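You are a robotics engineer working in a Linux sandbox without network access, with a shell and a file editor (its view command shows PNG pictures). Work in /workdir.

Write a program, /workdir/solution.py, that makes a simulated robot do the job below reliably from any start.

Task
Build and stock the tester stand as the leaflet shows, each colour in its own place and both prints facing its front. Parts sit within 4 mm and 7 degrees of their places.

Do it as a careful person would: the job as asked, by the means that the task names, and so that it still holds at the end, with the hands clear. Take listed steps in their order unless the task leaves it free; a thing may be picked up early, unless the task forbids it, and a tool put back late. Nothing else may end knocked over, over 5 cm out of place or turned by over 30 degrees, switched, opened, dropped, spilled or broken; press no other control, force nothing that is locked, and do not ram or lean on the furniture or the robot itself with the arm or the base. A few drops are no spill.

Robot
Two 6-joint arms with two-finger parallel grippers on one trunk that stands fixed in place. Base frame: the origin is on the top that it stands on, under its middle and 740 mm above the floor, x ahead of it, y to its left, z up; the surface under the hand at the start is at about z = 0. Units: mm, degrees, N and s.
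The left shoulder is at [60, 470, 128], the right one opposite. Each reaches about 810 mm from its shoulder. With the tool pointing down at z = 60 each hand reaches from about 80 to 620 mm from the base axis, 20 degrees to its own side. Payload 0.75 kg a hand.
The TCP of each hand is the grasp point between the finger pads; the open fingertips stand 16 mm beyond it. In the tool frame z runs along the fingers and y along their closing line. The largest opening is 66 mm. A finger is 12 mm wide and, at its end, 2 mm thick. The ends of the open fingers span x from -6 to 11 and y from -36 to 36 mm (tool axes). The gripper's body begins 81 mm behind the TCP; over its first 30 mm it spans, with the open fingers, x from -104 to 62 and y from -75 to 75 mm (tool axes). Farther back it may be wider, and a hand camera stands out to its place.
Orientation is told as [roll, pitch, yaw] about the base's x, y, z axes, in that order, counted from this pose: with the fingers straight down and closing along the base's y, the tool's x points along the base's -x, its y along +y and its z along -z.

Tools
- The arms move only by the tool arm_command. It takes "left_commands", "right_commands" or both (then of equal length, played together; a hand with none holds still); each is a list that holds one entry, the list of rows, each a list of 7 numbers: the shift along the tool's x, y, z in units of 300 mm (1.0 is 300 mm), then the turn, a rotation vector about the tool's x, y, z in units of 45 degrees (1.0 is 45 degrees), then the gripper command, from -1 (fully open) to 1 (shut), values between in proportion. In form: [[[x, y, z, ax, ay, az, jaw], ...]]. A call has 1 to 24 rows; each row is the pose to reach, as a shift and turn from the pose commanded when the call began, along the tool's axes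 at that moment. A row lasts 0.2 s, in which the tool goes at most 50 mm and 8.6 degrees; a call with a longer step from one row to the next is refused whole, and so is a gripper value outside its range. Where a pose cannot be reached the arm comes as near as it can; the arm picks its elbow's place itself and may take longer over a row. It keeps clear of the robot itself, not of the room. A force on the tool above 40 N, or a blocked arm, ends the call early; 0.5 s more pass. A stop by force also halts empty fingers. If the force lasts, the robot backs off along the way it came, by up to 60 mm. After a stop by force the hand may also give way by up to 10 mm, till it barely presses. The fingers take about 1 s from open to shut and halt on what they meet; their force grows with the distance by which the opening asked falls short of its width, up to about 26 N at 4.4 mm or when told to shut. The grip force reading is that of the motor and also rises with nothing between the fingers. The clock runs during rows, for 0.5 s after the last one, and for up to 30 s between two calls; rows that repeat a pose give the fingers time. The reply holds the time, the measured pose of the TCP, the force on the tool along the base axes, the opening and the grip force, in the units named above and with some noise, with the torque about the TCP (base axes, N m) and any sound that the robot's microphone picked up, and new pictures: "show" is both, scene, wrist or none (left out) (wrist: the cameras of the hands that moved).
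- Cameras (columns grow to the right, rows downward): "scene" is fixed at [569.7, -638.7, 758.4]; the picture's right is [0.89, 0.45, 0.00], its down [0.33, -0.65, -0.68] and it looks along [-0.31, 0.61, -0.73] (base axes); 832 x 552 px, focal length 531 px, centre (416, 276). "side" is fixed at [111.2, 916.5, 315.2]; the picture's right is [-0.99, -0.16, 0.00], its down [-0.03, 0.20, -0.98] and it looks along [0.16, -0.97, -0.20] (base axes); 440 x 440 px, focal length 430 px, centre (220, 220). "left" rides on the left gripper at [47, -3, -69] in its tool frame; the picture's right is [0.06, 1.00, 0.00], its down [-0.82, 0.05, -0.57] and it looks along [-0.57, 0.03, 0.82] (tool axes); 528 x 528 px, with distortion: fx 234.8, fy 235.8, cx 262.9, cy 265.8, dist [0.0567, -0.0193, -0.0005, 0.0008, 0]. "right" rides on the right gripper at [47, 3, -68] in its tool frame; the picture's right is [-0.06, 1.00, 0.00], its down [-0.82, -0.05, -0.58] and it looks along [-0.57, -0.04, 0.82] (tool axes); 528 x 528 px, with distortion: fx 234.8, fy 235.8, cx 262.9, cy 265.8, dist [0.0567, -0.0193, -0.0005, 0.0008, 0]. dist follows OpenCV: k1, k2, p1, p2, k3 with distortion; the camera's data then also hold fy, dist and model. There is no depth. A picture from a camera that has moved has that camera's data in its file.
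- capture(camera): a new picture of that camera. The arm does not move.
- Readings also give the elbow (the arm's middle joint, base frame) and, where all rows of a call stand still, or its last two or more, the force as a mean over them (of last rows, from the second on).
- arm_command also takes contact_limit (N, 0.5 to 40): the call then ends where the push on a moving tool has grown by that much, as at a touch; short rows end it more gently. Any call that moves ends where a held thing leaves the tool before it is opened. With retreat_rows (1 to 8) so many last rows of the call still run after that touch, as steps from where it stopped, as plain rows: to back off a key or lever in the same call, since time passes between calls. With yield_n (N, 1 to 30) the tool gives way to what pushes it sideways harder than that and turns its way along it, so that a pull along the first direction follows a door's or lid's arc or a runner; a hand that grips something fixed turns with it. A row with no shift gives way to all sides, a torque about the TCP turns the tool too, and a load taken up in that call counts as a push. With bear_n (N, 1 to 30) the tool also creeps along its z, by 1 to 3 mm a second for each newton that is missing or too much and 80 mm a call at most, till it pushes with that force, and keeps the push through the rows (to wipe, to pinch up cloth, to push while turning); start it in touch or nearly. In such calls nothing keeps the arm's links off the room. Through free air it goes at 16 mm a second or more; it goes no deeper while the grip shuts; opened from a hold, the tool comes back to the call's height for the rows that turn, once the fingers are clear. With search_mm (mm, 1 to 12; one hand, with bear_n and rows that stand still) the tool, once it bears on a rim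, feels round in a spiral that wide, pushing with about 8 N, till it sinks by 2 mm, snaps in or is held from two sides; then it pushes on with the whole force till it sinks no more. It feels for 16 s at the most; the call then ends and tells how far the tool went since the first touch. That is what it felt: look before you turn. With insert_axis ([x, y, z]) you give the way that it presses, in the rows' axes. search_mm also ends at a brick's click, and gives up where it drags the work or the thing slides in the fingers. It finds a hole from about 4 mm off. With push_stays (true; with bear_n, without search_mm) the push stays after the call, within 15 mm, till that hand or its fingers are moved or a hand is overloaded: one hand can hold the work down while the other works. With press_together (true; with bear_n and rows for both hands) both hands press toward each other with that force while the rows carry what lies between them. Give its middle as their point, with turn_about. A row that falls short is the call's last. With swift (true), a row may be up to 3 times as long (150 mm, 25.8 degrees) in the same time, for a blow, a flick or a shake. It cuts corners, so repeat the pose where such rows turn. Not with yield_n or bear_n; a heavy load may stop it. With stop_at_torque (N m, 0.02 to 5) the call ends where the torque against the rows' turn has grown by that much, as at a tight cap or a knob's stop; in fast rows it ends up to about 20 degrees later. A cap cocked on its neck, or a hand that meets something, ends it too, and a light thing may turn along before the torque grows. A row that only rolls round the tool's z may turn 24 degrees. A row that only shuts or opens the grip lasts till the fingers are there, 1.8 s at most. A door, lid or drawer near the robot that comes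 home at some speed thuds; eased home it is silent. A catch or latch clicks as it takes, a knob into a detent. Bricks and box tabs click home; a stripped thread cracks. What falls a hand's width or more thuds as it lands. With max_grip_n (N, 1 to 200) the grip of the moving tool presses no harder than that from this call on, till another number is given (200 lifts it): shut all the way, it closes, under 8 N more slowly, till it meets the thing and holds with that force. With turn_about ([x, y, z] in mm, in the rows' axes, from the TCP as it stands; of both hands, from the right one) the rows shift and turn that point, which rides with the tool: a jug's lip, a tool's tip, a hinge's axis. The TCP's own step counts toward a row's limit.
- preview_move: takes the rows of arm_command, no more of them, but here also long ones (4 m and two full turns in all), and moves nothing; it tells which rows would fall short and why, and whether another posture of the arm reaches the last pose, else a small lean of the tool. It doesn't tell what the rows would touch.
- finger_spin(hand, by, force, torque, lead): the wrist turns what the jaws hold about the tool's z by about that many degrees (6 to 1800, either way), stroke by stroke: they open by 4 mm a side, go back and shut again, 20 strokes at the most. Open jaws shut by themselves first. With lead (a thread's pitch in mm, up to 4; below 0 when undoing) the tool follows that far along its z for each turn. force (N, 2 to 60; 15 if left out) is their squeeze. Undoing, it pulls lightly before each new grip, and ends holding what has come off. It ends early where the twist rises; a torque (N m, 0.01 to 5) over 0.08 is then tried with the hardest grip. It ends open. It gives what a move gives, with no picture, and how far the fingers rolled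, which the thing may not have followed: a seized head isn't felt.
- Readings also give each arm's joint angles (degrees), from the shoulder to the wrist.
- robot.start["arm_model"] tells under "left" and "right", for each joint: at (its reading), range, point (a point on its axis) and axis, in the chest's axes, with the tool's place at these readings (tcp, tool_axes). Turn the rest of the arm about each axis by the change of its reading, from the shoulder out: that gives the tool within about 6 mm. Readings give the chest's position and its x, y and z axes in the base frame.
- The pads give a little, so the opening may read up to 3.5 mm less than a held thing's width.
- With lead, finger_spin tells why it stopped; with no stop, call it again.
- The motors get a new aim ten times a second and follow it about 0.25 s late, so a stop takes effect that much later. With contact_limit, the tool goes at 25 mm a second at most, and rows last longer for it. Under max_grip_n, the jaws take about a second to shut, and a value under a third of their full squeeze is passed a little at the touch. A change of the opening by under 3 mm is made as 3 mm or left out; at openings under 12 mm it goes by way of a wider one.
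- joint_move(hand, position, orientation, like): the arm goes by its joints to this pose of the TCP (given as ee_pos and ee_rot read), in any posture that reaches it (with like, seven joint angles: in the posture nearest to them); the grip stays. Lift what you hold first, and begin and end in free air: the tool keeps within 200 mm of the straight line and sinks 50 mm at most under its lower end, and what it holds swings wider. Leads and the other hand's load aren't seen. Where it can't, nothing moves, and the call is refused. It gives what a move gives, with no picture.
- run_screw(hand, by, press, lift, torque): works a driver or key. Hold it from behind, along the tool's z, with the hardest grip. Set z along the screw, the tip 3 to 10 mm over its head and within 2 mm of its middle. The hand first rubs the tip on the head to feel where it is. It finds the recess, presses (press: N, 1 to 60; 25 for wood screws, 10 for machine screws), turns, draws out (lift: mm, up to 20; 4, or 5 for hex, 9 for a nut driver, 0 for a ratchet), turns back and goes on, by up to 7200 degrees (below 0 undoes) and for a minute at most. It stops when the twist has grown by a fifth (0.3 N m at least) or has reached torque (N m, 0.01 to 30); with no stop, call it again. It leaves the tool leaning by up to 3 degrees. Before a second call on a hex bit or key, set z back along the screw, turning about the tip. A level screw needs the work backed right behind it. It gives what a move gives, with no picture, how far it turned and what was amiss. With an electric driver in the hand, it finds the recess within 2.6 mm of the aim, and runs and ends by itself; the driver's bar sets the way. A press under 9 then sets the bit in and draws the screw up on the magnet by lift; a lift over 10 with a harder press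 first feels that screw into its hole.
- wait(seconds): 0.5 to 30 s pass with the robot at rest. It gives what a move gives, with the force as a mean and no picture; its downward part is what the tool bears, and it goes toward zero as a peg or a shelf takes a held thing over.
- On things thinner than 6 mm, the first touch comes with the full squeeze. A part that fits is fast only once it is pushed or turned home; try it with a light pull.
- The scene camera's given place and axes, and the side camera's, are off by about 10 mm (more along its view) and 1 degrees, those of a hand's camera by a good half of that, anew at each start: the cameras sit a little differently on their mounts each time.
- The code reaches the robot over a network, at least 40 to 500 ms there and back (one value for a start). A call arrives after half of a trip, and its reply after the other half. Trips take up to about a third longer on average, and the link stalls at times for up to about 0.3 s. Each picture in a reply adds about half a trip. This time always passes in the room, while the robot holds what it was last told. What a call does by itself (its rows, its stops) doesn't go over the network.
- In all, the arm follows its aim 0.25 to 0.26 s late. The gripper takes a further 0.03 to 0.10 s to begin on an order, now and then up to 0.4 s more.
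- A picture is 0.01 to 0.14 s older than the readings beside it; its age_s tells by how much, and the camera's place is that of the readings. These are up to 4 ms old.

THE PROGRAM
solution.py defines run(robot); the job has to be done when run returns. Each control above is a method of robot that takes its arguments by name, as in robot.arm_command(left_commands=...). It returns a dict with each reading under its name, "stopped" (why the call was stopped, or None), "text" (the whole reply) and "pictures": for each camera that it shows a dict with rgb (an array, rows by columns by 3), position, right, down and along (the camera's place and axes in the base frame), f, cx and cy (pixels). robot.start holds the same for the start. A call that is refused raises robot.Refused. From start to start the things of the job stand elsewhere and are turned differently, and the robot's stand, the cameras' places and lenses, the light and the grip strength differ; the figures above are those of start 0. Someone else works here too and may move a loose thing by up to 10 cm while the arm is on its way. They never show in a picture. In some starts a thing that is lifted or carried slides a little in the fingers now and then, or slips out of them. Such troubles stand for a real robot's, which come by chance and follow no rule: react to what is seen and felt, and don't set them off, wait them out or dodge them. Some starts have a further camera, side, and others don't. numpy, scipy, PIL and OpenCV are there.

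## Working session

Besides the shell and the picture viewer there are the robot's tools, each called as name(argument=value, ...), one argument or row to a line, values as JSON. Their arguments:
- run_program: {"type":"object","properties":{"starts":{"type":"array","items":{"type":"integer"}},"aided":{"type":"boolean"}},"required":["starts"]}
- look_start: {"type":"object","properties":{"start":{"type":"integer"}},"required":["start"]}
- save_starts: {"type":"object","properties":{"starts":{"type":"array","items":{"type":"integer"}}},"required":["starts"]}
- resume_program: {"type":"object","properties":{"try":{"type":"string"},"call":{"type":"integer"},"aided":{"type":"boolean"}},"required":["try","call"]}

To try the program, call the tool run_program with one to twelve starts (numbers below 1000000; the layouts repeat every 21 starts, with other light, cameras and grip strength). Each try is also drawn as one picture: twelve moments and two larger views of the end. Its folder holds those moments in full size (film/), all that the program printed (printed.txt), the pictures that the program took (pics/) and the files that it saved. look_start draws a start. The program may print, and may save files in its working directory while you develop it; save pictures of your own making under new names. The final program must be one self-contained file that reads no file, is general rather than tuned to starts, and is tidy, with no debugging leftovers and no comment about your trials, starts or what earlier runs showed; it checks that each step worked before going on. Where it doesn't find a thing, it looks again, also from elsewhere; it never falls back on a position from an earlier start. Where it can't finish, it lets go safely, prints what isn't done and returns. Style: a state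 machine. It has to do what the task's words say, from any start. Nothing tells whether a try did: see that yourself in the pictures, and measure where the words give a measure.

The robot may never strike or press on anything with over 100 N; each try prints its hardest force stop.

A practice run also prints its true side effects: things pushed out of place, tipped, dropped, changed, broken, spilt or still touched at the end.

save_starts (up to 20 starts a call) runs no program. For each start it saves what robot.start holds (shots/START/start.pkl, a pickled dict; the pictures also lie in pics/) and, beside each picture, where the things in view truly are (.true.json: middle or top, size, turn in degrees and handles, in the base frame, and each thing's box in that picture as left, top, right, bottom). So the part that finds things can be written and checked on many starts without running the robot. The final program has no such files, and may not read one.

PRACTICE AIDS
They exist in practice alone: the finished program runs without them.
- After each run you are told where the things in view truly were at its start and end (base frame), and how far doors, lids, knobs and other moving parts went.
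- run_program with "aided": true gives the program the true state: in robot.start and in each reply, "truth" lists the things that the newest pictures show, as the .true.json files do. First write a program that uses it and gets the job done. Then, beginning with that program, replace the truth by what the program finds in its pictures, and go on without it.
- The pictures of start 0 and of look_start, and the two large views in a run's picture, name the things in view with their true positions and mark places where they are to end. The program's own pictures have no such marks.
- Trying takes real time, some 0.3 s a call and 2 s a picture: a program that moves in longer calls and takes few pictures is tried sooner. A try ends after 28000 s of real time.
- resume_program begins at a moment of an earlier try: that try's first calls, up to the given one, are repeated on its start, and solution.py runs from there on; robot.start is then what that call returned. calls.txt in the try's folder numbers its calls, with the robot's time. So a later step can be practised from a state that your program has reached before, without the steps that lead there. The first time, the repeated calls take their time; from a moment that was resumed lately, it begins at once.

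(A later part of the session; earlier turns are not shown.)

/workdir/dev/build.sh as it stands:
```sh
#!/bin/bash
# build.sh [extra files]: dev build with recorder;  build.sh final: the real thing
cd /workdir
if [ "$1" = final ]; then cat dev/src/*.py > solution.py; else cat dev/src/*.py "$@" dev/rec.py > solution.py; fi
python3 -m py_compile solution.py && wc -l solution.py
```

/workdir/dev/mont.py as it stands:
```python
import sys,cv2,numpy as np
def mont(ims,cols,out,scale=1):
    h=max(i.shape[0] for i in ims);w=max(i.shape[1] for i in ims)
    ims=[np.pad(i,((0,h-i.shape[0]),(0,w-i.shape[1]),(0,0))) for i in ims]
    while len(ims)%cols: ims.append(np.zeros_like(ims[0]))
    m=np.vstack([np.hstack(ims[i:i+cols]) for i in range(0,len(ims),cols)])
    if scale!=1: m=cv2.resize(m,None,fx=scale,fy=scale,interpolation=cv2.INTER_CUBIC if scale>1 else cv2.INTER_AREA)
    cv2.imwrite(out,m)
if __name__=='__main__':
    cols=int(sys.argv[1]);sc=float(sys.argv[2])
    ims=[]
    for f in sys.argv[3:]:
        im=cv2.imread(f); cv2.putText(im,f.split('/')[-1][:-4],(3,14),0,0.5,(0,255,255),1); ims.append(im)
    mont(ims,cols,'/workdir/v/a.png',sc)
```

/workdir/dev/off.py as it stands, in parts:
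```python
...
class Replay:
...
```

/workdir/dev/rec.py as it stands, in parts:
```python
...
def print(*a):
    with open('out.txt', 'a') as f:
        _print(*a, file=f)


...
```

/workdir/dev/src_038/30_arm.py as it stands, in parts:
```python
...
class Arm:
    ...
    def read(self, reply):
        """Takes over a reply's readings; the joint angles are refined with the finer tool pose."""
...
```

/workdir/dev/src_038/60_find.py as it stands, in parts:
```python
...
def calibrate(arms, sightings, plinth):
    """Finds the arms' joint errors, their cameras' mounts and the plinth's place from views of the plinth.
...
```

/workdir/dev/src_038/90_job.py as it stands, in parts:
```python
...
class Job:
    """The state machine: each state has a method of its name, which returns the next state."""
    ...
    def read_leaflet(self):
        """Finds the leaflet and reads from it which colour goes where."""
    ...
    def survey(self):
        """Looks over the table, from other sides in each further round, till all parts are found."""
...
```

```bash
cd /workdir && cat dev/src/80_transfer.py dev/src/30_arm.py
```

```text
# ---------------------------------------------------------------- choosing a grip

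STAND_OFF = 45.0


def is_in_stand(cell, place):
    return PLINTH_BLOCK.at(cell.plinth).distance(place[:3, 3] * [1, 1, 0]) <= 0


def lift_for(cell, part, place):
    """How far the part has to be lifted straight up before it is free."""
    return max(28.0, part.seat[2, 3] + part.kind.depth + 12 - place[2, 3] if is_in_stand(cell, place) else 0)


def station_costs(cell, arm, part, place, grips, opening, rise, backing):
    """For each of these grips of the part at this place: how awkward it is, infinite where it can't be had."""
    tools, skin = place @ grips, hand_skin(opening)
    stations = np.array([tools, shift(z=rise) @ place @ part.kind.entering(grips) @ grips,
                         shift(z=-4) @ tools, tools @ shift(z=-backing)])
    costs = np.full(len(tools), np.inf)
    usable = arm.reaches(stations.reshape(-1, 4, 4)).reshape(4, -1).all(0)
    if usable.any():
        q = arm.joints(stations[:, usable].reshape(-1, 4, 4)).reshape(4, -1, 6)
        room = np.min([arm_clearance(arm, angles, skin, cell.obstacles(None, (part,))) for angles in q[[0, 3]]]
                      + [clearance(tools[usable], skin[skin[:, 2] < -55], part.solids(place))], 0)
        q = q / DEG
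        excess = [45 - q[..., 2].min(0), 35 - q[..., 4].min(0), abs(q[0, :, 5]) - 150,
                  3 * (q[0, :, 1] - 61), 6 * (5 - room)]
        strain = ((np.maximum(0, excess) / 12) ** 2).sum(0) + (q[0, :, 3] / 45) ** 2
        costs[usable] = np.where(room > -0.6, strain, np.inf)
    return costs


def leaving_costs(cell, arm, part, goal, grips, hold):
    return station_costs(cell, arm, part, goal, grips, hold.leaving, part.kind.depth + 12, 20)


class Transfer:
    """One trip of a part: how awkward it is, the arm, its hold and grip, and the goal.

    A goal in the stand also has a socket, which is the same pose in the plinth's frame.
    """

    def __init__(self, cost=np.inf, arm=None, hold=None, grip=None, goal=None, socket=None):
        self.cost, self.arm, self.hold, self.grip, self.goal, self.socket = cost, arm, hold, grip, goal, socket


def ready_pose(place, grip):
    return place @ grip @ shift(z=-STAND_OFF - 10)


def hover_pose(kind, goal, grip):
    return shift(z=kind.depth + 24) @ goal @ shift(*kind.aside or ()) @ grip


def has_way(cell, part, start, transfer):
    """Whether the arm finds a free way to the part at the start, and with it from there to the goal."""
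    arm, hold, grip, solids = transfer.arm, transfer.hold, transfer.grip, cell.obstacles(None, (part,))
    coming = np.array([arm.q, arm.joints(ready_pose(start, grip))])
    going = arm.joints(np.array([shift(z=lift_for(cell, part, start)) @ start @ grip,
                                 hover_pose(part.kind, transfer.goal, grip)]))
    return bool(plan_path(arm, going, loaded_skin(part.kind, hold.width, grip), solids, 6)
                and plan_path(arm, coming, hand_skin(hold.taking), solids + part.solids(start), 6))


def best_transfer(cell, part, start, goal):
    """The least awkward way to take the part from the start to the goal."""
    kind, best = part.kind, Transfer()
    for hold, arm in itertools.product(kind.holds, cell.arms):
        if hold.costs.min() > best.cost:
            continue
        taking = station_costs(cell, arm, part, start, hold.grips, hold.taking, lift_for(cell, part, start), STAND_OFF)
        taking += 5 * part.times_tried(start @ hold.grips)
        if np.isfinite(taking).any():
            leaving = leaving_costs(cell, arm, part, goal, hold.grips, hold)
            costs = hold.costs + taking + np.array([leaving[hold.turned(angle)] for angle in kind.symmetries])
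            for turning, grip in zip(*np.unravel_index(np.argsort(costs, None)[:12:4], costs.shape)):
                if costs[turning, grip] < best.cost:
                    turned = goal @ turn(z=kind.symmetries[turning])
                    socket = inv(cell.plinth) @ turned if is_in_stand(cell, goal) else None
                    transfer = Transfer(costs[turning, grip], arm, hold, hold.grips[grip], turned, socket)
                    transfer.cost += 0 if has_way(cell, part, start, transfer) else 30
                    best = transfer if transfer.cost < best.cost else best
    return best


def free_spots(cell, part, near):
    """Places on the table with room all round for the part, or else the roomiest ones; the nearest first."""
    points = ground_grid((80, 441), (-340, 301), 10, 40).reshape(-1, 3)
    room = np.min([solid.distance(points) for solid in cell.occluders((part,))], 0)
    points = points[room >= min(45 + norm(part.kind.solids[0].half[:2]), np.sort(room)[-8])]
    return [planar(*point[:2]) for point in sorted(points, key=lambda point: norm(point - near))]


def halfway_stops(cell, part):
    """Halfway stops where the part can be left, to be taken up again with another grip or by the other hand.

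    Each comes with the goal that follows it and with what the detour costs.
    """
    seat, spots = cell.plinth @ part.seat, free_spots(cell, part, (part.place[:3, 3] + cell.plinth[:3, 3]) / 2)
    slots = [cell.plinth @ other.seat for other in cell.parts
             if other.kind is part.kind is PANEL and other is not part and other.socket is None and part.socket is None]
    for stop in spots[:24:2] if part.kind in (POT, LIPSTICK) else slots:
        yield stop, seat, 6
    if part.place[2, 2] < 0.8 and part.kind in (PANEL, LIPSTICK, POT):
        body = part.kind.solids[0]
        flat = turn(y=90) if part.kind is POT else flattened(part, part.place)
        flat = shift(*body.half[0] * UP - (flat @ body.place)[:3, 3]) @ flat
        for spot, yaw in itertools.product(spots[:15:3], range(0, 360, 45)):
            for goal in [seat] + slots if part.kind is PANEL else [spot]:
                yield spot @ turn(z=yaw) @ flat, goal, 6 if goal is seat else 20


def plan_transfer(cell, part):
    """The next trip of the part: to its seat, or to a halfway stop if that is much handier."""
    best = best_transfer(cell, part, part.place, cell.plinth @ part.seat)
    # A lipstick or a pot that lies is better stood up first: the hand that has picked it up sees little of the stand.
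    least = best.cost + 30 * (part.kind in (LIPSTICK, POT) and part.place[2, 2] < 0.5)
    for stop, goal, penalty in halfway_stops(cell, part) if least > 14 else ():
        first = best_transfer(cell, part, part.place, stop) if penalty < least else Transfer()
        if first.cost + penalty < least:
            cost = first.cost + penalty + best_transfer(cell, part, first.goal, goal).cost
            if cost < least:
                best, least = first, cost
    return best


# ---------------------------------------------------------------- putting a part in

def slid_grip(view, arm, has_touched):
    """The grip after what the picture shows of how the part has slid, or pivoted, between the pads."""
    match = find_in_hand(view, arm, has_touched)
    if match.clarity < CLEAR:
        return arm.grip
    change = untwist(arm.grip @ match.place)
    is_plain = norm(change[3:]) > 3 * DEG or (has_touched and norm(change[:2]) > 2.5)
    shares = np.full(6, 1.0 if is_plain else arm.held.kind.sway(apply(arm.grip, CAMERA)))
    shares[2] = abs(change[2]) > 2.5
    return inv(twist(shares * change)) @ arm.grip


def measured_grip(view, arm):
    """The grip on a part that was taken up from where it had fallen, and may sit between the pads in any way."""
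    mount, pads = arm.mount(), arm.grip @ shift(*PINCH)
    covariance = moved(spread((3, 0.3, 3), (2, 6, 2)), pads) + moved(spread(0.15, 0.1), arm.grip @ mount)
    steps = list(itertools.product((0, -5, 5), (0, -5, 5), (0, -10, 10)))
    grips = [pads @ shift(x, 0, z) @ turn(y=pivot) @ shift(*-PINCH) for x, z, pivot in steps]
    matches = [match_edges(view, mount, arm.held.edges, inv(grip), covariance, (6, 4, 3, 2)) for grip in grips]
    best = max(zip(matches, steps), key=lambda pair: pair[0].clarity - 0.002 * norm(pair[1]))[0]
    return inv(best.place) if best.clarity > CLEAR else arm.grip


def set_down(arm, goal):
    """Lowers the hand from above this pose till the held part, or a fingertip beside it, bears on the table."""
    goal = shift(z=max(0, 1 - apply(goal, hand_skin(arm.width)[:, :3])[:, 2].min())) @ goal
    arm.glide(shift(z=8) @ goal)
    arm.settle(shift(z=8) @ goal, PINCH, (3, 3, 2), 1.0, 3)
    arm.touch_down(goal)


def leave_on_table(cell, arm):
    """Leaves a part that the hand still holds on a free spot of the table."""
    if not arm.holds():
        arm.held = None
        return
    part, tool = arm.held, arm.tool()
    points = apply(arm.held_place(), part.kind.skin)
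    foot = np.r_[points[:, :2].mean(0), points[:, 2].min()]
    hovers = cell.free(arm, np.array([shift(*spot[:3, 3] - foot + 25 * UP) @ tool
                                      for spot in free_spots(cell, part, foot)]), 5)
    if len(hovers):
        cell.travel(arm, arm.joints(hovers[0]))
        set_down(arm, shift(z=-25) @ hovers[0])
    place, arm.held = arm.held_place(), None
    part.place = levelled(place) if place[2, 2] > 0.99 else place
    arm.set_opening(min(arm.width + 10, Arm.OPEN))
    arm.glide(arm.tool() @ shift(z=-STAND_OFF), is_free=False)


def leading_corner(arm):
    """The end at which a held card goes in first, and that corner of it in the tool's frame."""
    side = 1 if arm.grip[0, 3] > 0 else -1
    return side, apply(inv(arm.grip), (side * arm.held.kind.solids[0].half[0], 0, 0))


def card_pose(arm, goal, overshoot, rise=Card.RISE):
    """The held card's pose with its leading corner so far beyond its place and its other end so much higher."""
    side = leading_corner(arm)[0]
    return goal @ shift(x=side * overshoot) @ arm.held.kind.cocked(side, rise)


def hook_in(arm, goal, mouth):
    """Dips a corner of the held card into its slot, draws it against the slot's end and levels the card there."""
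    corner, level = leading_corner(arm)[1], arm.held.kind.depth - 7

    def left():
        return apply(inv(goal) @ arm.tool(), corner)[2] - level

    arm.lower_by_shoulder(corner, left())
    for sway in (1.5, 2.5, 3.5):
        if left() > 3.5:
            wiggle = np.array([shift(z=level - 1) @ mouth @ shift(y=y) @ arm.grip for y in (sway, -sway, 0)])
            arm.follow(arm.joints(wiggle), rest=2, is_free=False)
    if left() > 3.5:
        raise Setback("the %s has not found its slot" % arm.held.name)
    for overshoot, rise in ((3.0, Card.RISE), (2.0, 0)):
        arm.glide(shift(z=level) @ card_pose(arm, goal, overshoot, rise) @ arm.grip, 2, rest=2, is_free=False)


def sink(arm, goal, mouth):
    """Pushes the held part gently down into its place. Returns how far it has stayed above the bottom.

    The goal is its pose at the bottom; the mouth is the same pose as the opening at the top has it.
    """
    kind = arm.held.kind
    reach = max(kind.solids[0].half[:2])

    def offset():
        return untwist(inv(goal) @ arm.held_place())

    if isinstance(kind, Card):
        hook_in(arm, goal, mouth)
        mouth = card_pose(arm, goal, 2.0, 0)
    else:
        arm.lower_by_shoulder(inv(arm.grip)[:3, 3], offset()[2] - max(kind.depth - 6.5, 0))
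    stalls, before = 0, np.inf
    for _ in range(30):
        left = offset()[2]
        stalls = stalls + 1 if before - left < 1.5 else 0
        has_entered, before = left < kind.depth - 3.5, left
        if stalls > (0 if left < 2.2 else 4 if has_entered else 3):
            break
        line = twist(np.clip((left - 5) / (kind.depth - 5), 0, 1) * untwist(inv(goal) @ mouth))
        if has_entered and stalls:
            line = shift(*np.clip(0.5 * (offset()[:2] - line[:2, 3]), -1, 1)) @ line
        push = min(9, max(5, left + 3.5)) + 1.5 * stalls if has_entered else 6
        target = shift(z=left - push) @ goal @ line
        if stalls:
            radius = 0.5 + 0.5 * stalls
            swing = 0 if kind is POT else min(radius / reach / DEG, 1.5)
            wiggle = [planar(radius * np.cos(angle), radius * np.sin(angle), swing * np.sin(1.5 * angle))
                      for angle in np.arange(1, 7) * np.pi / 3 + stalls]
            arm.follow(arm.joints(target @ np.array(wiggle + [np.eye(4)]) @ arm.grip), rest=1, is_free=False)
        else:
            arm.glide(target @ arm.grip, 5, rest=1, is_free=False)
    return offset()[2]


def find_seated(view, part, place, occluders):
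    """Fits a part that should sit at this place, but may have stayed above it, wholly or with one end."""
    matches = [match_edges(view, view.camera, part.edges, place @ offset, covariance, (5, 3, 2, 2), occluders)
               for offset, covariance in part.kind.seatings()]
    return max(matches, key=lambda match: match.clarity - 0.008 * abs(match.place[2, 3] - place[2, 3]))


def shows_cap(view, lipstick, place, occluders):
    """Whether the lipstick's colour shows there; the deck's holes and its neighbours have edges much like its own."""
    tints, valid = view.tints_at(apply(place, block(12, 12, 54, 71).surface(3)), occluders)
    references = np.array([LIPSTICK_TINTS[lipstick.colour], DECK_TINT, PAPER_TINT, SHADE_TINT])
    return (tint_distance(tints[valid, None], references).argmin(1) == 0).sum() > 0.15 * valid.sum()


def seat_match(cell, view, part, socket):
    """The part's pose in the socket's frame as the view shows it; None if it does not show it clearly."""
    plinth = cell.track_plinth(view)
    if plinth is None or not part.kind.is_telling(apply(inv(plinth @ socket), view.camera[:3, 3])):
        return None
    occluders = cell.occluders((part,), with_plinth=False) + [PLINTH_BLOCK.at(plinth @ shift(z=-3))]
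    match = find_seated(view, part, plinth @ socket, occluders)
    if match.clarity < CLEAR or match.count < 16:
        return None
    if part.kind is LIPSTICK and not shows_cap(view, part, match.place, occluders):
        return None
    match.place = inv(plinth @ socket) @ match.place
    return match


def sits_right(match):
    miss = np.full(6, np.inf) if match is None else untwist(match.place)
    return norm(miss[:2]) < 3.5 and abs(miss[2]) < 3.2 and norm(miss[3:]) < 5.5 * DEG

# ---------------------------------------------------------------- one arm

class Arm:
    """Moves one soft arm. Poses are true ones: the calibration stands between them and the readings."""

    OPEN = 66.0
    # By how much an aim has to lead each joint: against its load, and against its friction, which grows with the load.
    SAG = np.array([0, -1.0, -0.8, 0, 0, 0]) * DEG
    FRICTION = np.array([0.10, 0.16, 0.33, 0.20, 0.17, 0.12]) * DEG
    LOAD_FRICTION = np.array([0, 0.5, 0, 0, 0, 0]) * DEG
    # The calibration: joint offsets, joint sag under load, the camera's mount and the arm's stand.
    CALIBRATION_SPREAD = np.r_[np.array([1.5, 2, 2, 3, 3, 3]) * DEG, np.full(4, DEG),
                               0.4, 0.3, 0.6, np.full(3, 0.4 * DEG), 2.0, 2.0, 2.0, np.full(2, 0.3 * DEG)]

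    def __init__(self, robot, name):
        self.robot, self.name = robot, name
        start = robot.start
        self.chain = Chain(start["arm_model"][name], np.round(start["chest position"]))
        self.calibration = np.zeros(len(self.CALIBRATION_SPREAD))
        self.rough_mount = inv(self._read_pose(start)) @ camera_pose(start["pictures"][name])
        self.read(start)
        self.aim = self.q.copy()
        self.bias = np.zeros(6)
        self.opening = self.OPEN
        self.held = self.grip = self.width = None

    def _read_pose(self, reply):
        rotation = Rotation.from_euler("xyz", reply[self.name + "_ee_rot"], degrees=True).as_matrix()
        return pose(rotation @ TOOL_DOWN, reply[self.name + "_ee_pos"])

    def read(self, reply):
        """Takes over a reply's readings; the joint angles are refined with the finer tool pose."""
        q = self.chain.angles(reply[self.name + "_joint angles"])
        tool, told = self.chain.forward(q), self._read_pose(reply)
        error = np.r_[told[:3, 3] - tool[:3, 3], untwist(told @ inv(tool))[3:]]
        weights = 1 / np.array([0.15] * 3 + [0.04 * DEG] * 3)
        system = np.vstack([self.chain.jacobian(q, tool[:3, 3]) * weights[:, None], np.eye(6) / (0.04 * DEG)])
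        self.q = q + np.linalg.lstsq(system, np.r_[error * weights, np.zeros(6)], rcond=None)[0]
        self.reply = reply
        self.gap = reply[self.name + "_finger_gap"]
        self.force = np.array(reply[self.name + "_contact_force"])

    def joint_errors(self, q, calibration=None):
        calibration = self.calibration if calibration is None else calibration
        return calibration[:6] + np.r_[0, calibration[6:10], 0] * self.chain.load(q)

    def mount(self, calibration=None):
        calibration = self.calibration if calibration is None else calibration
        return twist(calibration[10:16]) @ self.rough_mount

    def stand(self, calibration=None):
        calibration = self.calibration if calibration is None else calibration
        return shift(*self.chain.shoulder) @ twist(np.r_[calibration[16:], 0]) @ shift(*-self.chain.shoulder)

    def tool(self, q=None, calibration=None):
        q = self.q if q is None else q
        return self.stand(calibration) @ self.chain.forward(q + self.joint_errors(q, calibration))

    def joints(self, tool):
        """The readings at which the tool truly has these poses."""
        true = self.chain.inverse(inv(self.stand()) @ tool)
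        return true - self.joint_errors(true - self.joint_errors(true))

    def reaches(self, tool):
        true = self.chain.inverse(inv(self.stand()) @ tool)
        return self.chain.workable(true) & self.chain.workable(true - self.joint_errors(true))

    def friction(self, q):
        return self.FRICTION + self.LOAD_FRICTION * abs(self.chain.load(q))

    def aim_for(self, q, heading=0.0):
        """The aims under which the joints come to rest at these readings when they arrive with this heading."""
        return q + self.bias + self.SAG * self.chain.load(q) + heading * self.friction(q)

    def holds(self):
        return self.held is not None and self.gap > 0.8 * self.width - 2

    def held_place(self):
        return self.tool() @ inv(self.grip)

    def play(self, aims, **options):
        """Sends one row for each set of joint aims."""
        jaw = float(np.clip(1 - 2 * self.opening / self.OPEN, -1, 1))
        for first in range(0, len(aims), 24):
            part = np.array(aims[first:first + 24])
            steps = untwist(inv(self.chain.forward(self.aim)) @ self.chain.forward(part))
            rows = [(step / np.repeat([300, 45 * DEG], 3)).tolist() + [jaw] for step in steps]
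            self.read(self.robot.arm_command(**{self.name + "_commands": [rows]}, **options))
            self.aim = part[-1]
            if self.reply["stopped"]:
                self.aim = self.q.copy()
                raise Setback("the %s arm was stopped: %s" % (self.name, self.reply["stopped"]))
        if self.held is not None and not self.holds():
            raise Setback("the %s has left the fingers" % self.held.name)

    def take_control(self):
        """Tells the arm its present pose outright, so that the aims of later rows are known exactly."""
        tool = self.chain.forward(self.q)
        orientation = Rotation.from_matrix(tool[:3, :3] @ TOOL_DOWN).as_euler("xyz", degrees=True)
        self.aim = self.q.copy()
        self.read(self.robot.joint_move(hand=self.name, position=tool[:3, 3].tolist(),
                                        orientation=orientation.tolist()))

    def _rows_between(self, start, end, speed):
        """Joint aims from start to end, no farther apart than a row allows."""
        poses = self.chain.forward(np.linspace(start, end, 9))
        steps = untwist(inv(poses[:-1]) @ poses[1:])
        count = 8 * max(norm(steps[:, :3]).max() / speed, norm(steps[:, 3:]).max() / (7.5 * DEG))
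        return list(np.linspace(start, end, int(count) + 2)[1:])

    def _ease_to(self, aim, rows=4):
        rows = max(rows, len(self._rows_between(self.aim, aim, 10)))
        self.play(list(np.linspace(self.aim, aim, rows + 1)[1:]) + [aim] * 2)

    def _learn_bias(self, heading):
        self.bias += 0.3 * abs(heading) * np.clip(self.aim - self.aim_for(self.q, heading), -0.3 * DEG, 0.3 * DEG)

    def follow(self, path, speed=35.0, rest=3, is_free=True):
        """Runs through joint waypoints, leading each joint by its friction."""
        aims, last, heading = [self.aim], self.q, np.zeros(6)
        for waypoint in path:
            is_moving = abs(waypoint - last) > 0.05 * DEG
            heading = np.where(is_moving, np.sign(waypoint - last), heading)
            aims += self._rows_between(aims[-1], self.aim_for(waypoint, heading), speed)
            last = waypoint
        before = self.q
        self.play(aims[1:] + aims[-1:] * rest)
        if is_free:
            self._learn_bias(heading * ((self.q - before) * heading > 0.4 * DEG))

    def glide(self, goal, step=7.0, **options):
        """Takes the tool along the straight line to this pose."""
        start = self.tool()
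        way = untwist(inv(start) @ goal)
        shares = np.linspace(0, 1, int(max(norm(way[:3]) / step, norm(way[3:]) / (3 * DEG))) + 2)[1:]
        self.follow(self.joints(np.array([start @ twist(share * way) for share in shares])), **options)

    def error(self, goal, point):
        """How far a point of the tool frame, and the tool's turn, are from the goal."""
        tool = self.tool()
        return np.r_[apply(goal, point) - apply(tool, point), untwist(goal @ inv(tool))[3:]]

    def settle(self, goal, point, mm, degrees, rounds, frame=np.eye(4)):
        """Nudges the joints till the point and the tool's turn are near the goal.

        The tolerances in mm are along the frame's axes. Returns the error that is left, in tolerances.
        """
        scale = np.kron(np.eye(2), frame[:3, :3].T) / np.r_[mm, np.full(3, degrees * DEG)][:, None]
        for done in range(rounds + 1):
            error = scale @ self.error(goal, point)
            worst = max(norm(error[:2]), abs(error[2]), norm(error[3:]))
            if worst < 1 + 0.6 * done / rounds or done == rounds:
                return worst
            system = scale @ self.chain.jacobian(self.q + self.joint_errors(self.q), apply(self.tool(), point))
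            friction, lead = self.friction(self.q), self.aim - self.aim_for(self.q)
            step = sparse_step(system, error, friction)
            pushing = np.sign(step) * np.maximum(friction, lead * np.sign(step))
            resting = np.clip(lead, -0.6 * friction, 0.6 * friction)
            before = self.q
            self._ease_to(self.aim_for(self.q) + np.where(step == 0, resting, step + pushing))
            self._learn_bias(np.sign(step) * ((self.q - before) * np.sign(step) > 0.12 * DEG))

    def touch_down(self, goal):
        """Lowers the tool by small steps to this pose and a little beyond, but only till it bears on something."""
        unloaded = self.force[2]
        for height in np.arange(self.tool()[2, 3] - goal[2, 3] - 1, -6, -1.0):
            self.follow([self.joints(shift(z=height) @ goal)], rest=1, is_free=False)
            if self.force[2] - unloaded > 7:
                break
        self.relax()

    def relax(self):
        """Stops pushing against whatever the hand touches."""
        self._ease_to(self.aim_for(self.q), 2)

    def raised_by_shoulder(self, q, point, height):
        """The joint readings after the shoulder alone has raised a point of the tool frame."""
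        return q + np.eye(6)[1] * height / self.chain.jacobian(q, apply(self.chain.forward(q), point))[2, 1]

    def lower_by_shoulder(self, point, depth):
        """Lowers a point of the tool frame on a sure arc, while friction holds all other joints still."""
        resting = np.clip((self.aim - self.aim_for(self.q)) / self.friction(self.q), -0.3, 0.3)
        resting[1] = 1
        self._ease_to(self.aim_for(self.raised_by_shoulder(self.q, point, -depth), resting), 5)

    def set_opening(self, opening, rows=5):
        self.opening = opening
        self.play([self.aim] * rows)

    def look(self):
        """Lets the arm come to rest and takes a picture with its camera."""
        self.play([self.aim] * 3, show="wrist")
        return View(self.reply["pictures"][self.name], self)


def sparse_step(system, error, effort):
    """The joint step that best removes the error while it moves as few sticky joints as it can."""
    best, least = None, np.inf
    for chosen in itertools.product((False, True), repeat=6):
        chosen = np.array(chosen)
        if chosen.any():
            step = np.zeros(6)
            step[chosen] = np.linalg.lstsq(system[:, chosen], error, rcond=None)[0]
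            scatter = (system[:, chosen] * (0.2 * effort[chosen] + 0.02 * DEG)) ** 2
            cost = ((system @ step - error) ** 2).sum() + 0.3 * scatter.sum()
            if cost < least:
                best, least = step, cost
    return best
```

```bash
cd /workdir && python - <<'E'
exec(open('/workdir/dev/off.py').read())
r=Replay('runs/038_start149');j=Job(r);j.calibrate();j.read_leaflet();print(j.survey(),[(p.name,p.place[:2,3].round()) for p in j.cell.parts if p.colour=='beige'])
E
dev/build.sh dev/spy.py; awk 'length>120' dev/src/*.py | wc -l; rm -rf dev/src_039; cp -r dev/src dev/src_039
```

```text
2789 solution.py
0
Traceback (most recent call last):
  File "<stdin>", line 2, in <module>
  File "<string>", line 2317, in survey
Setback: not found yet: beige lipstick
```

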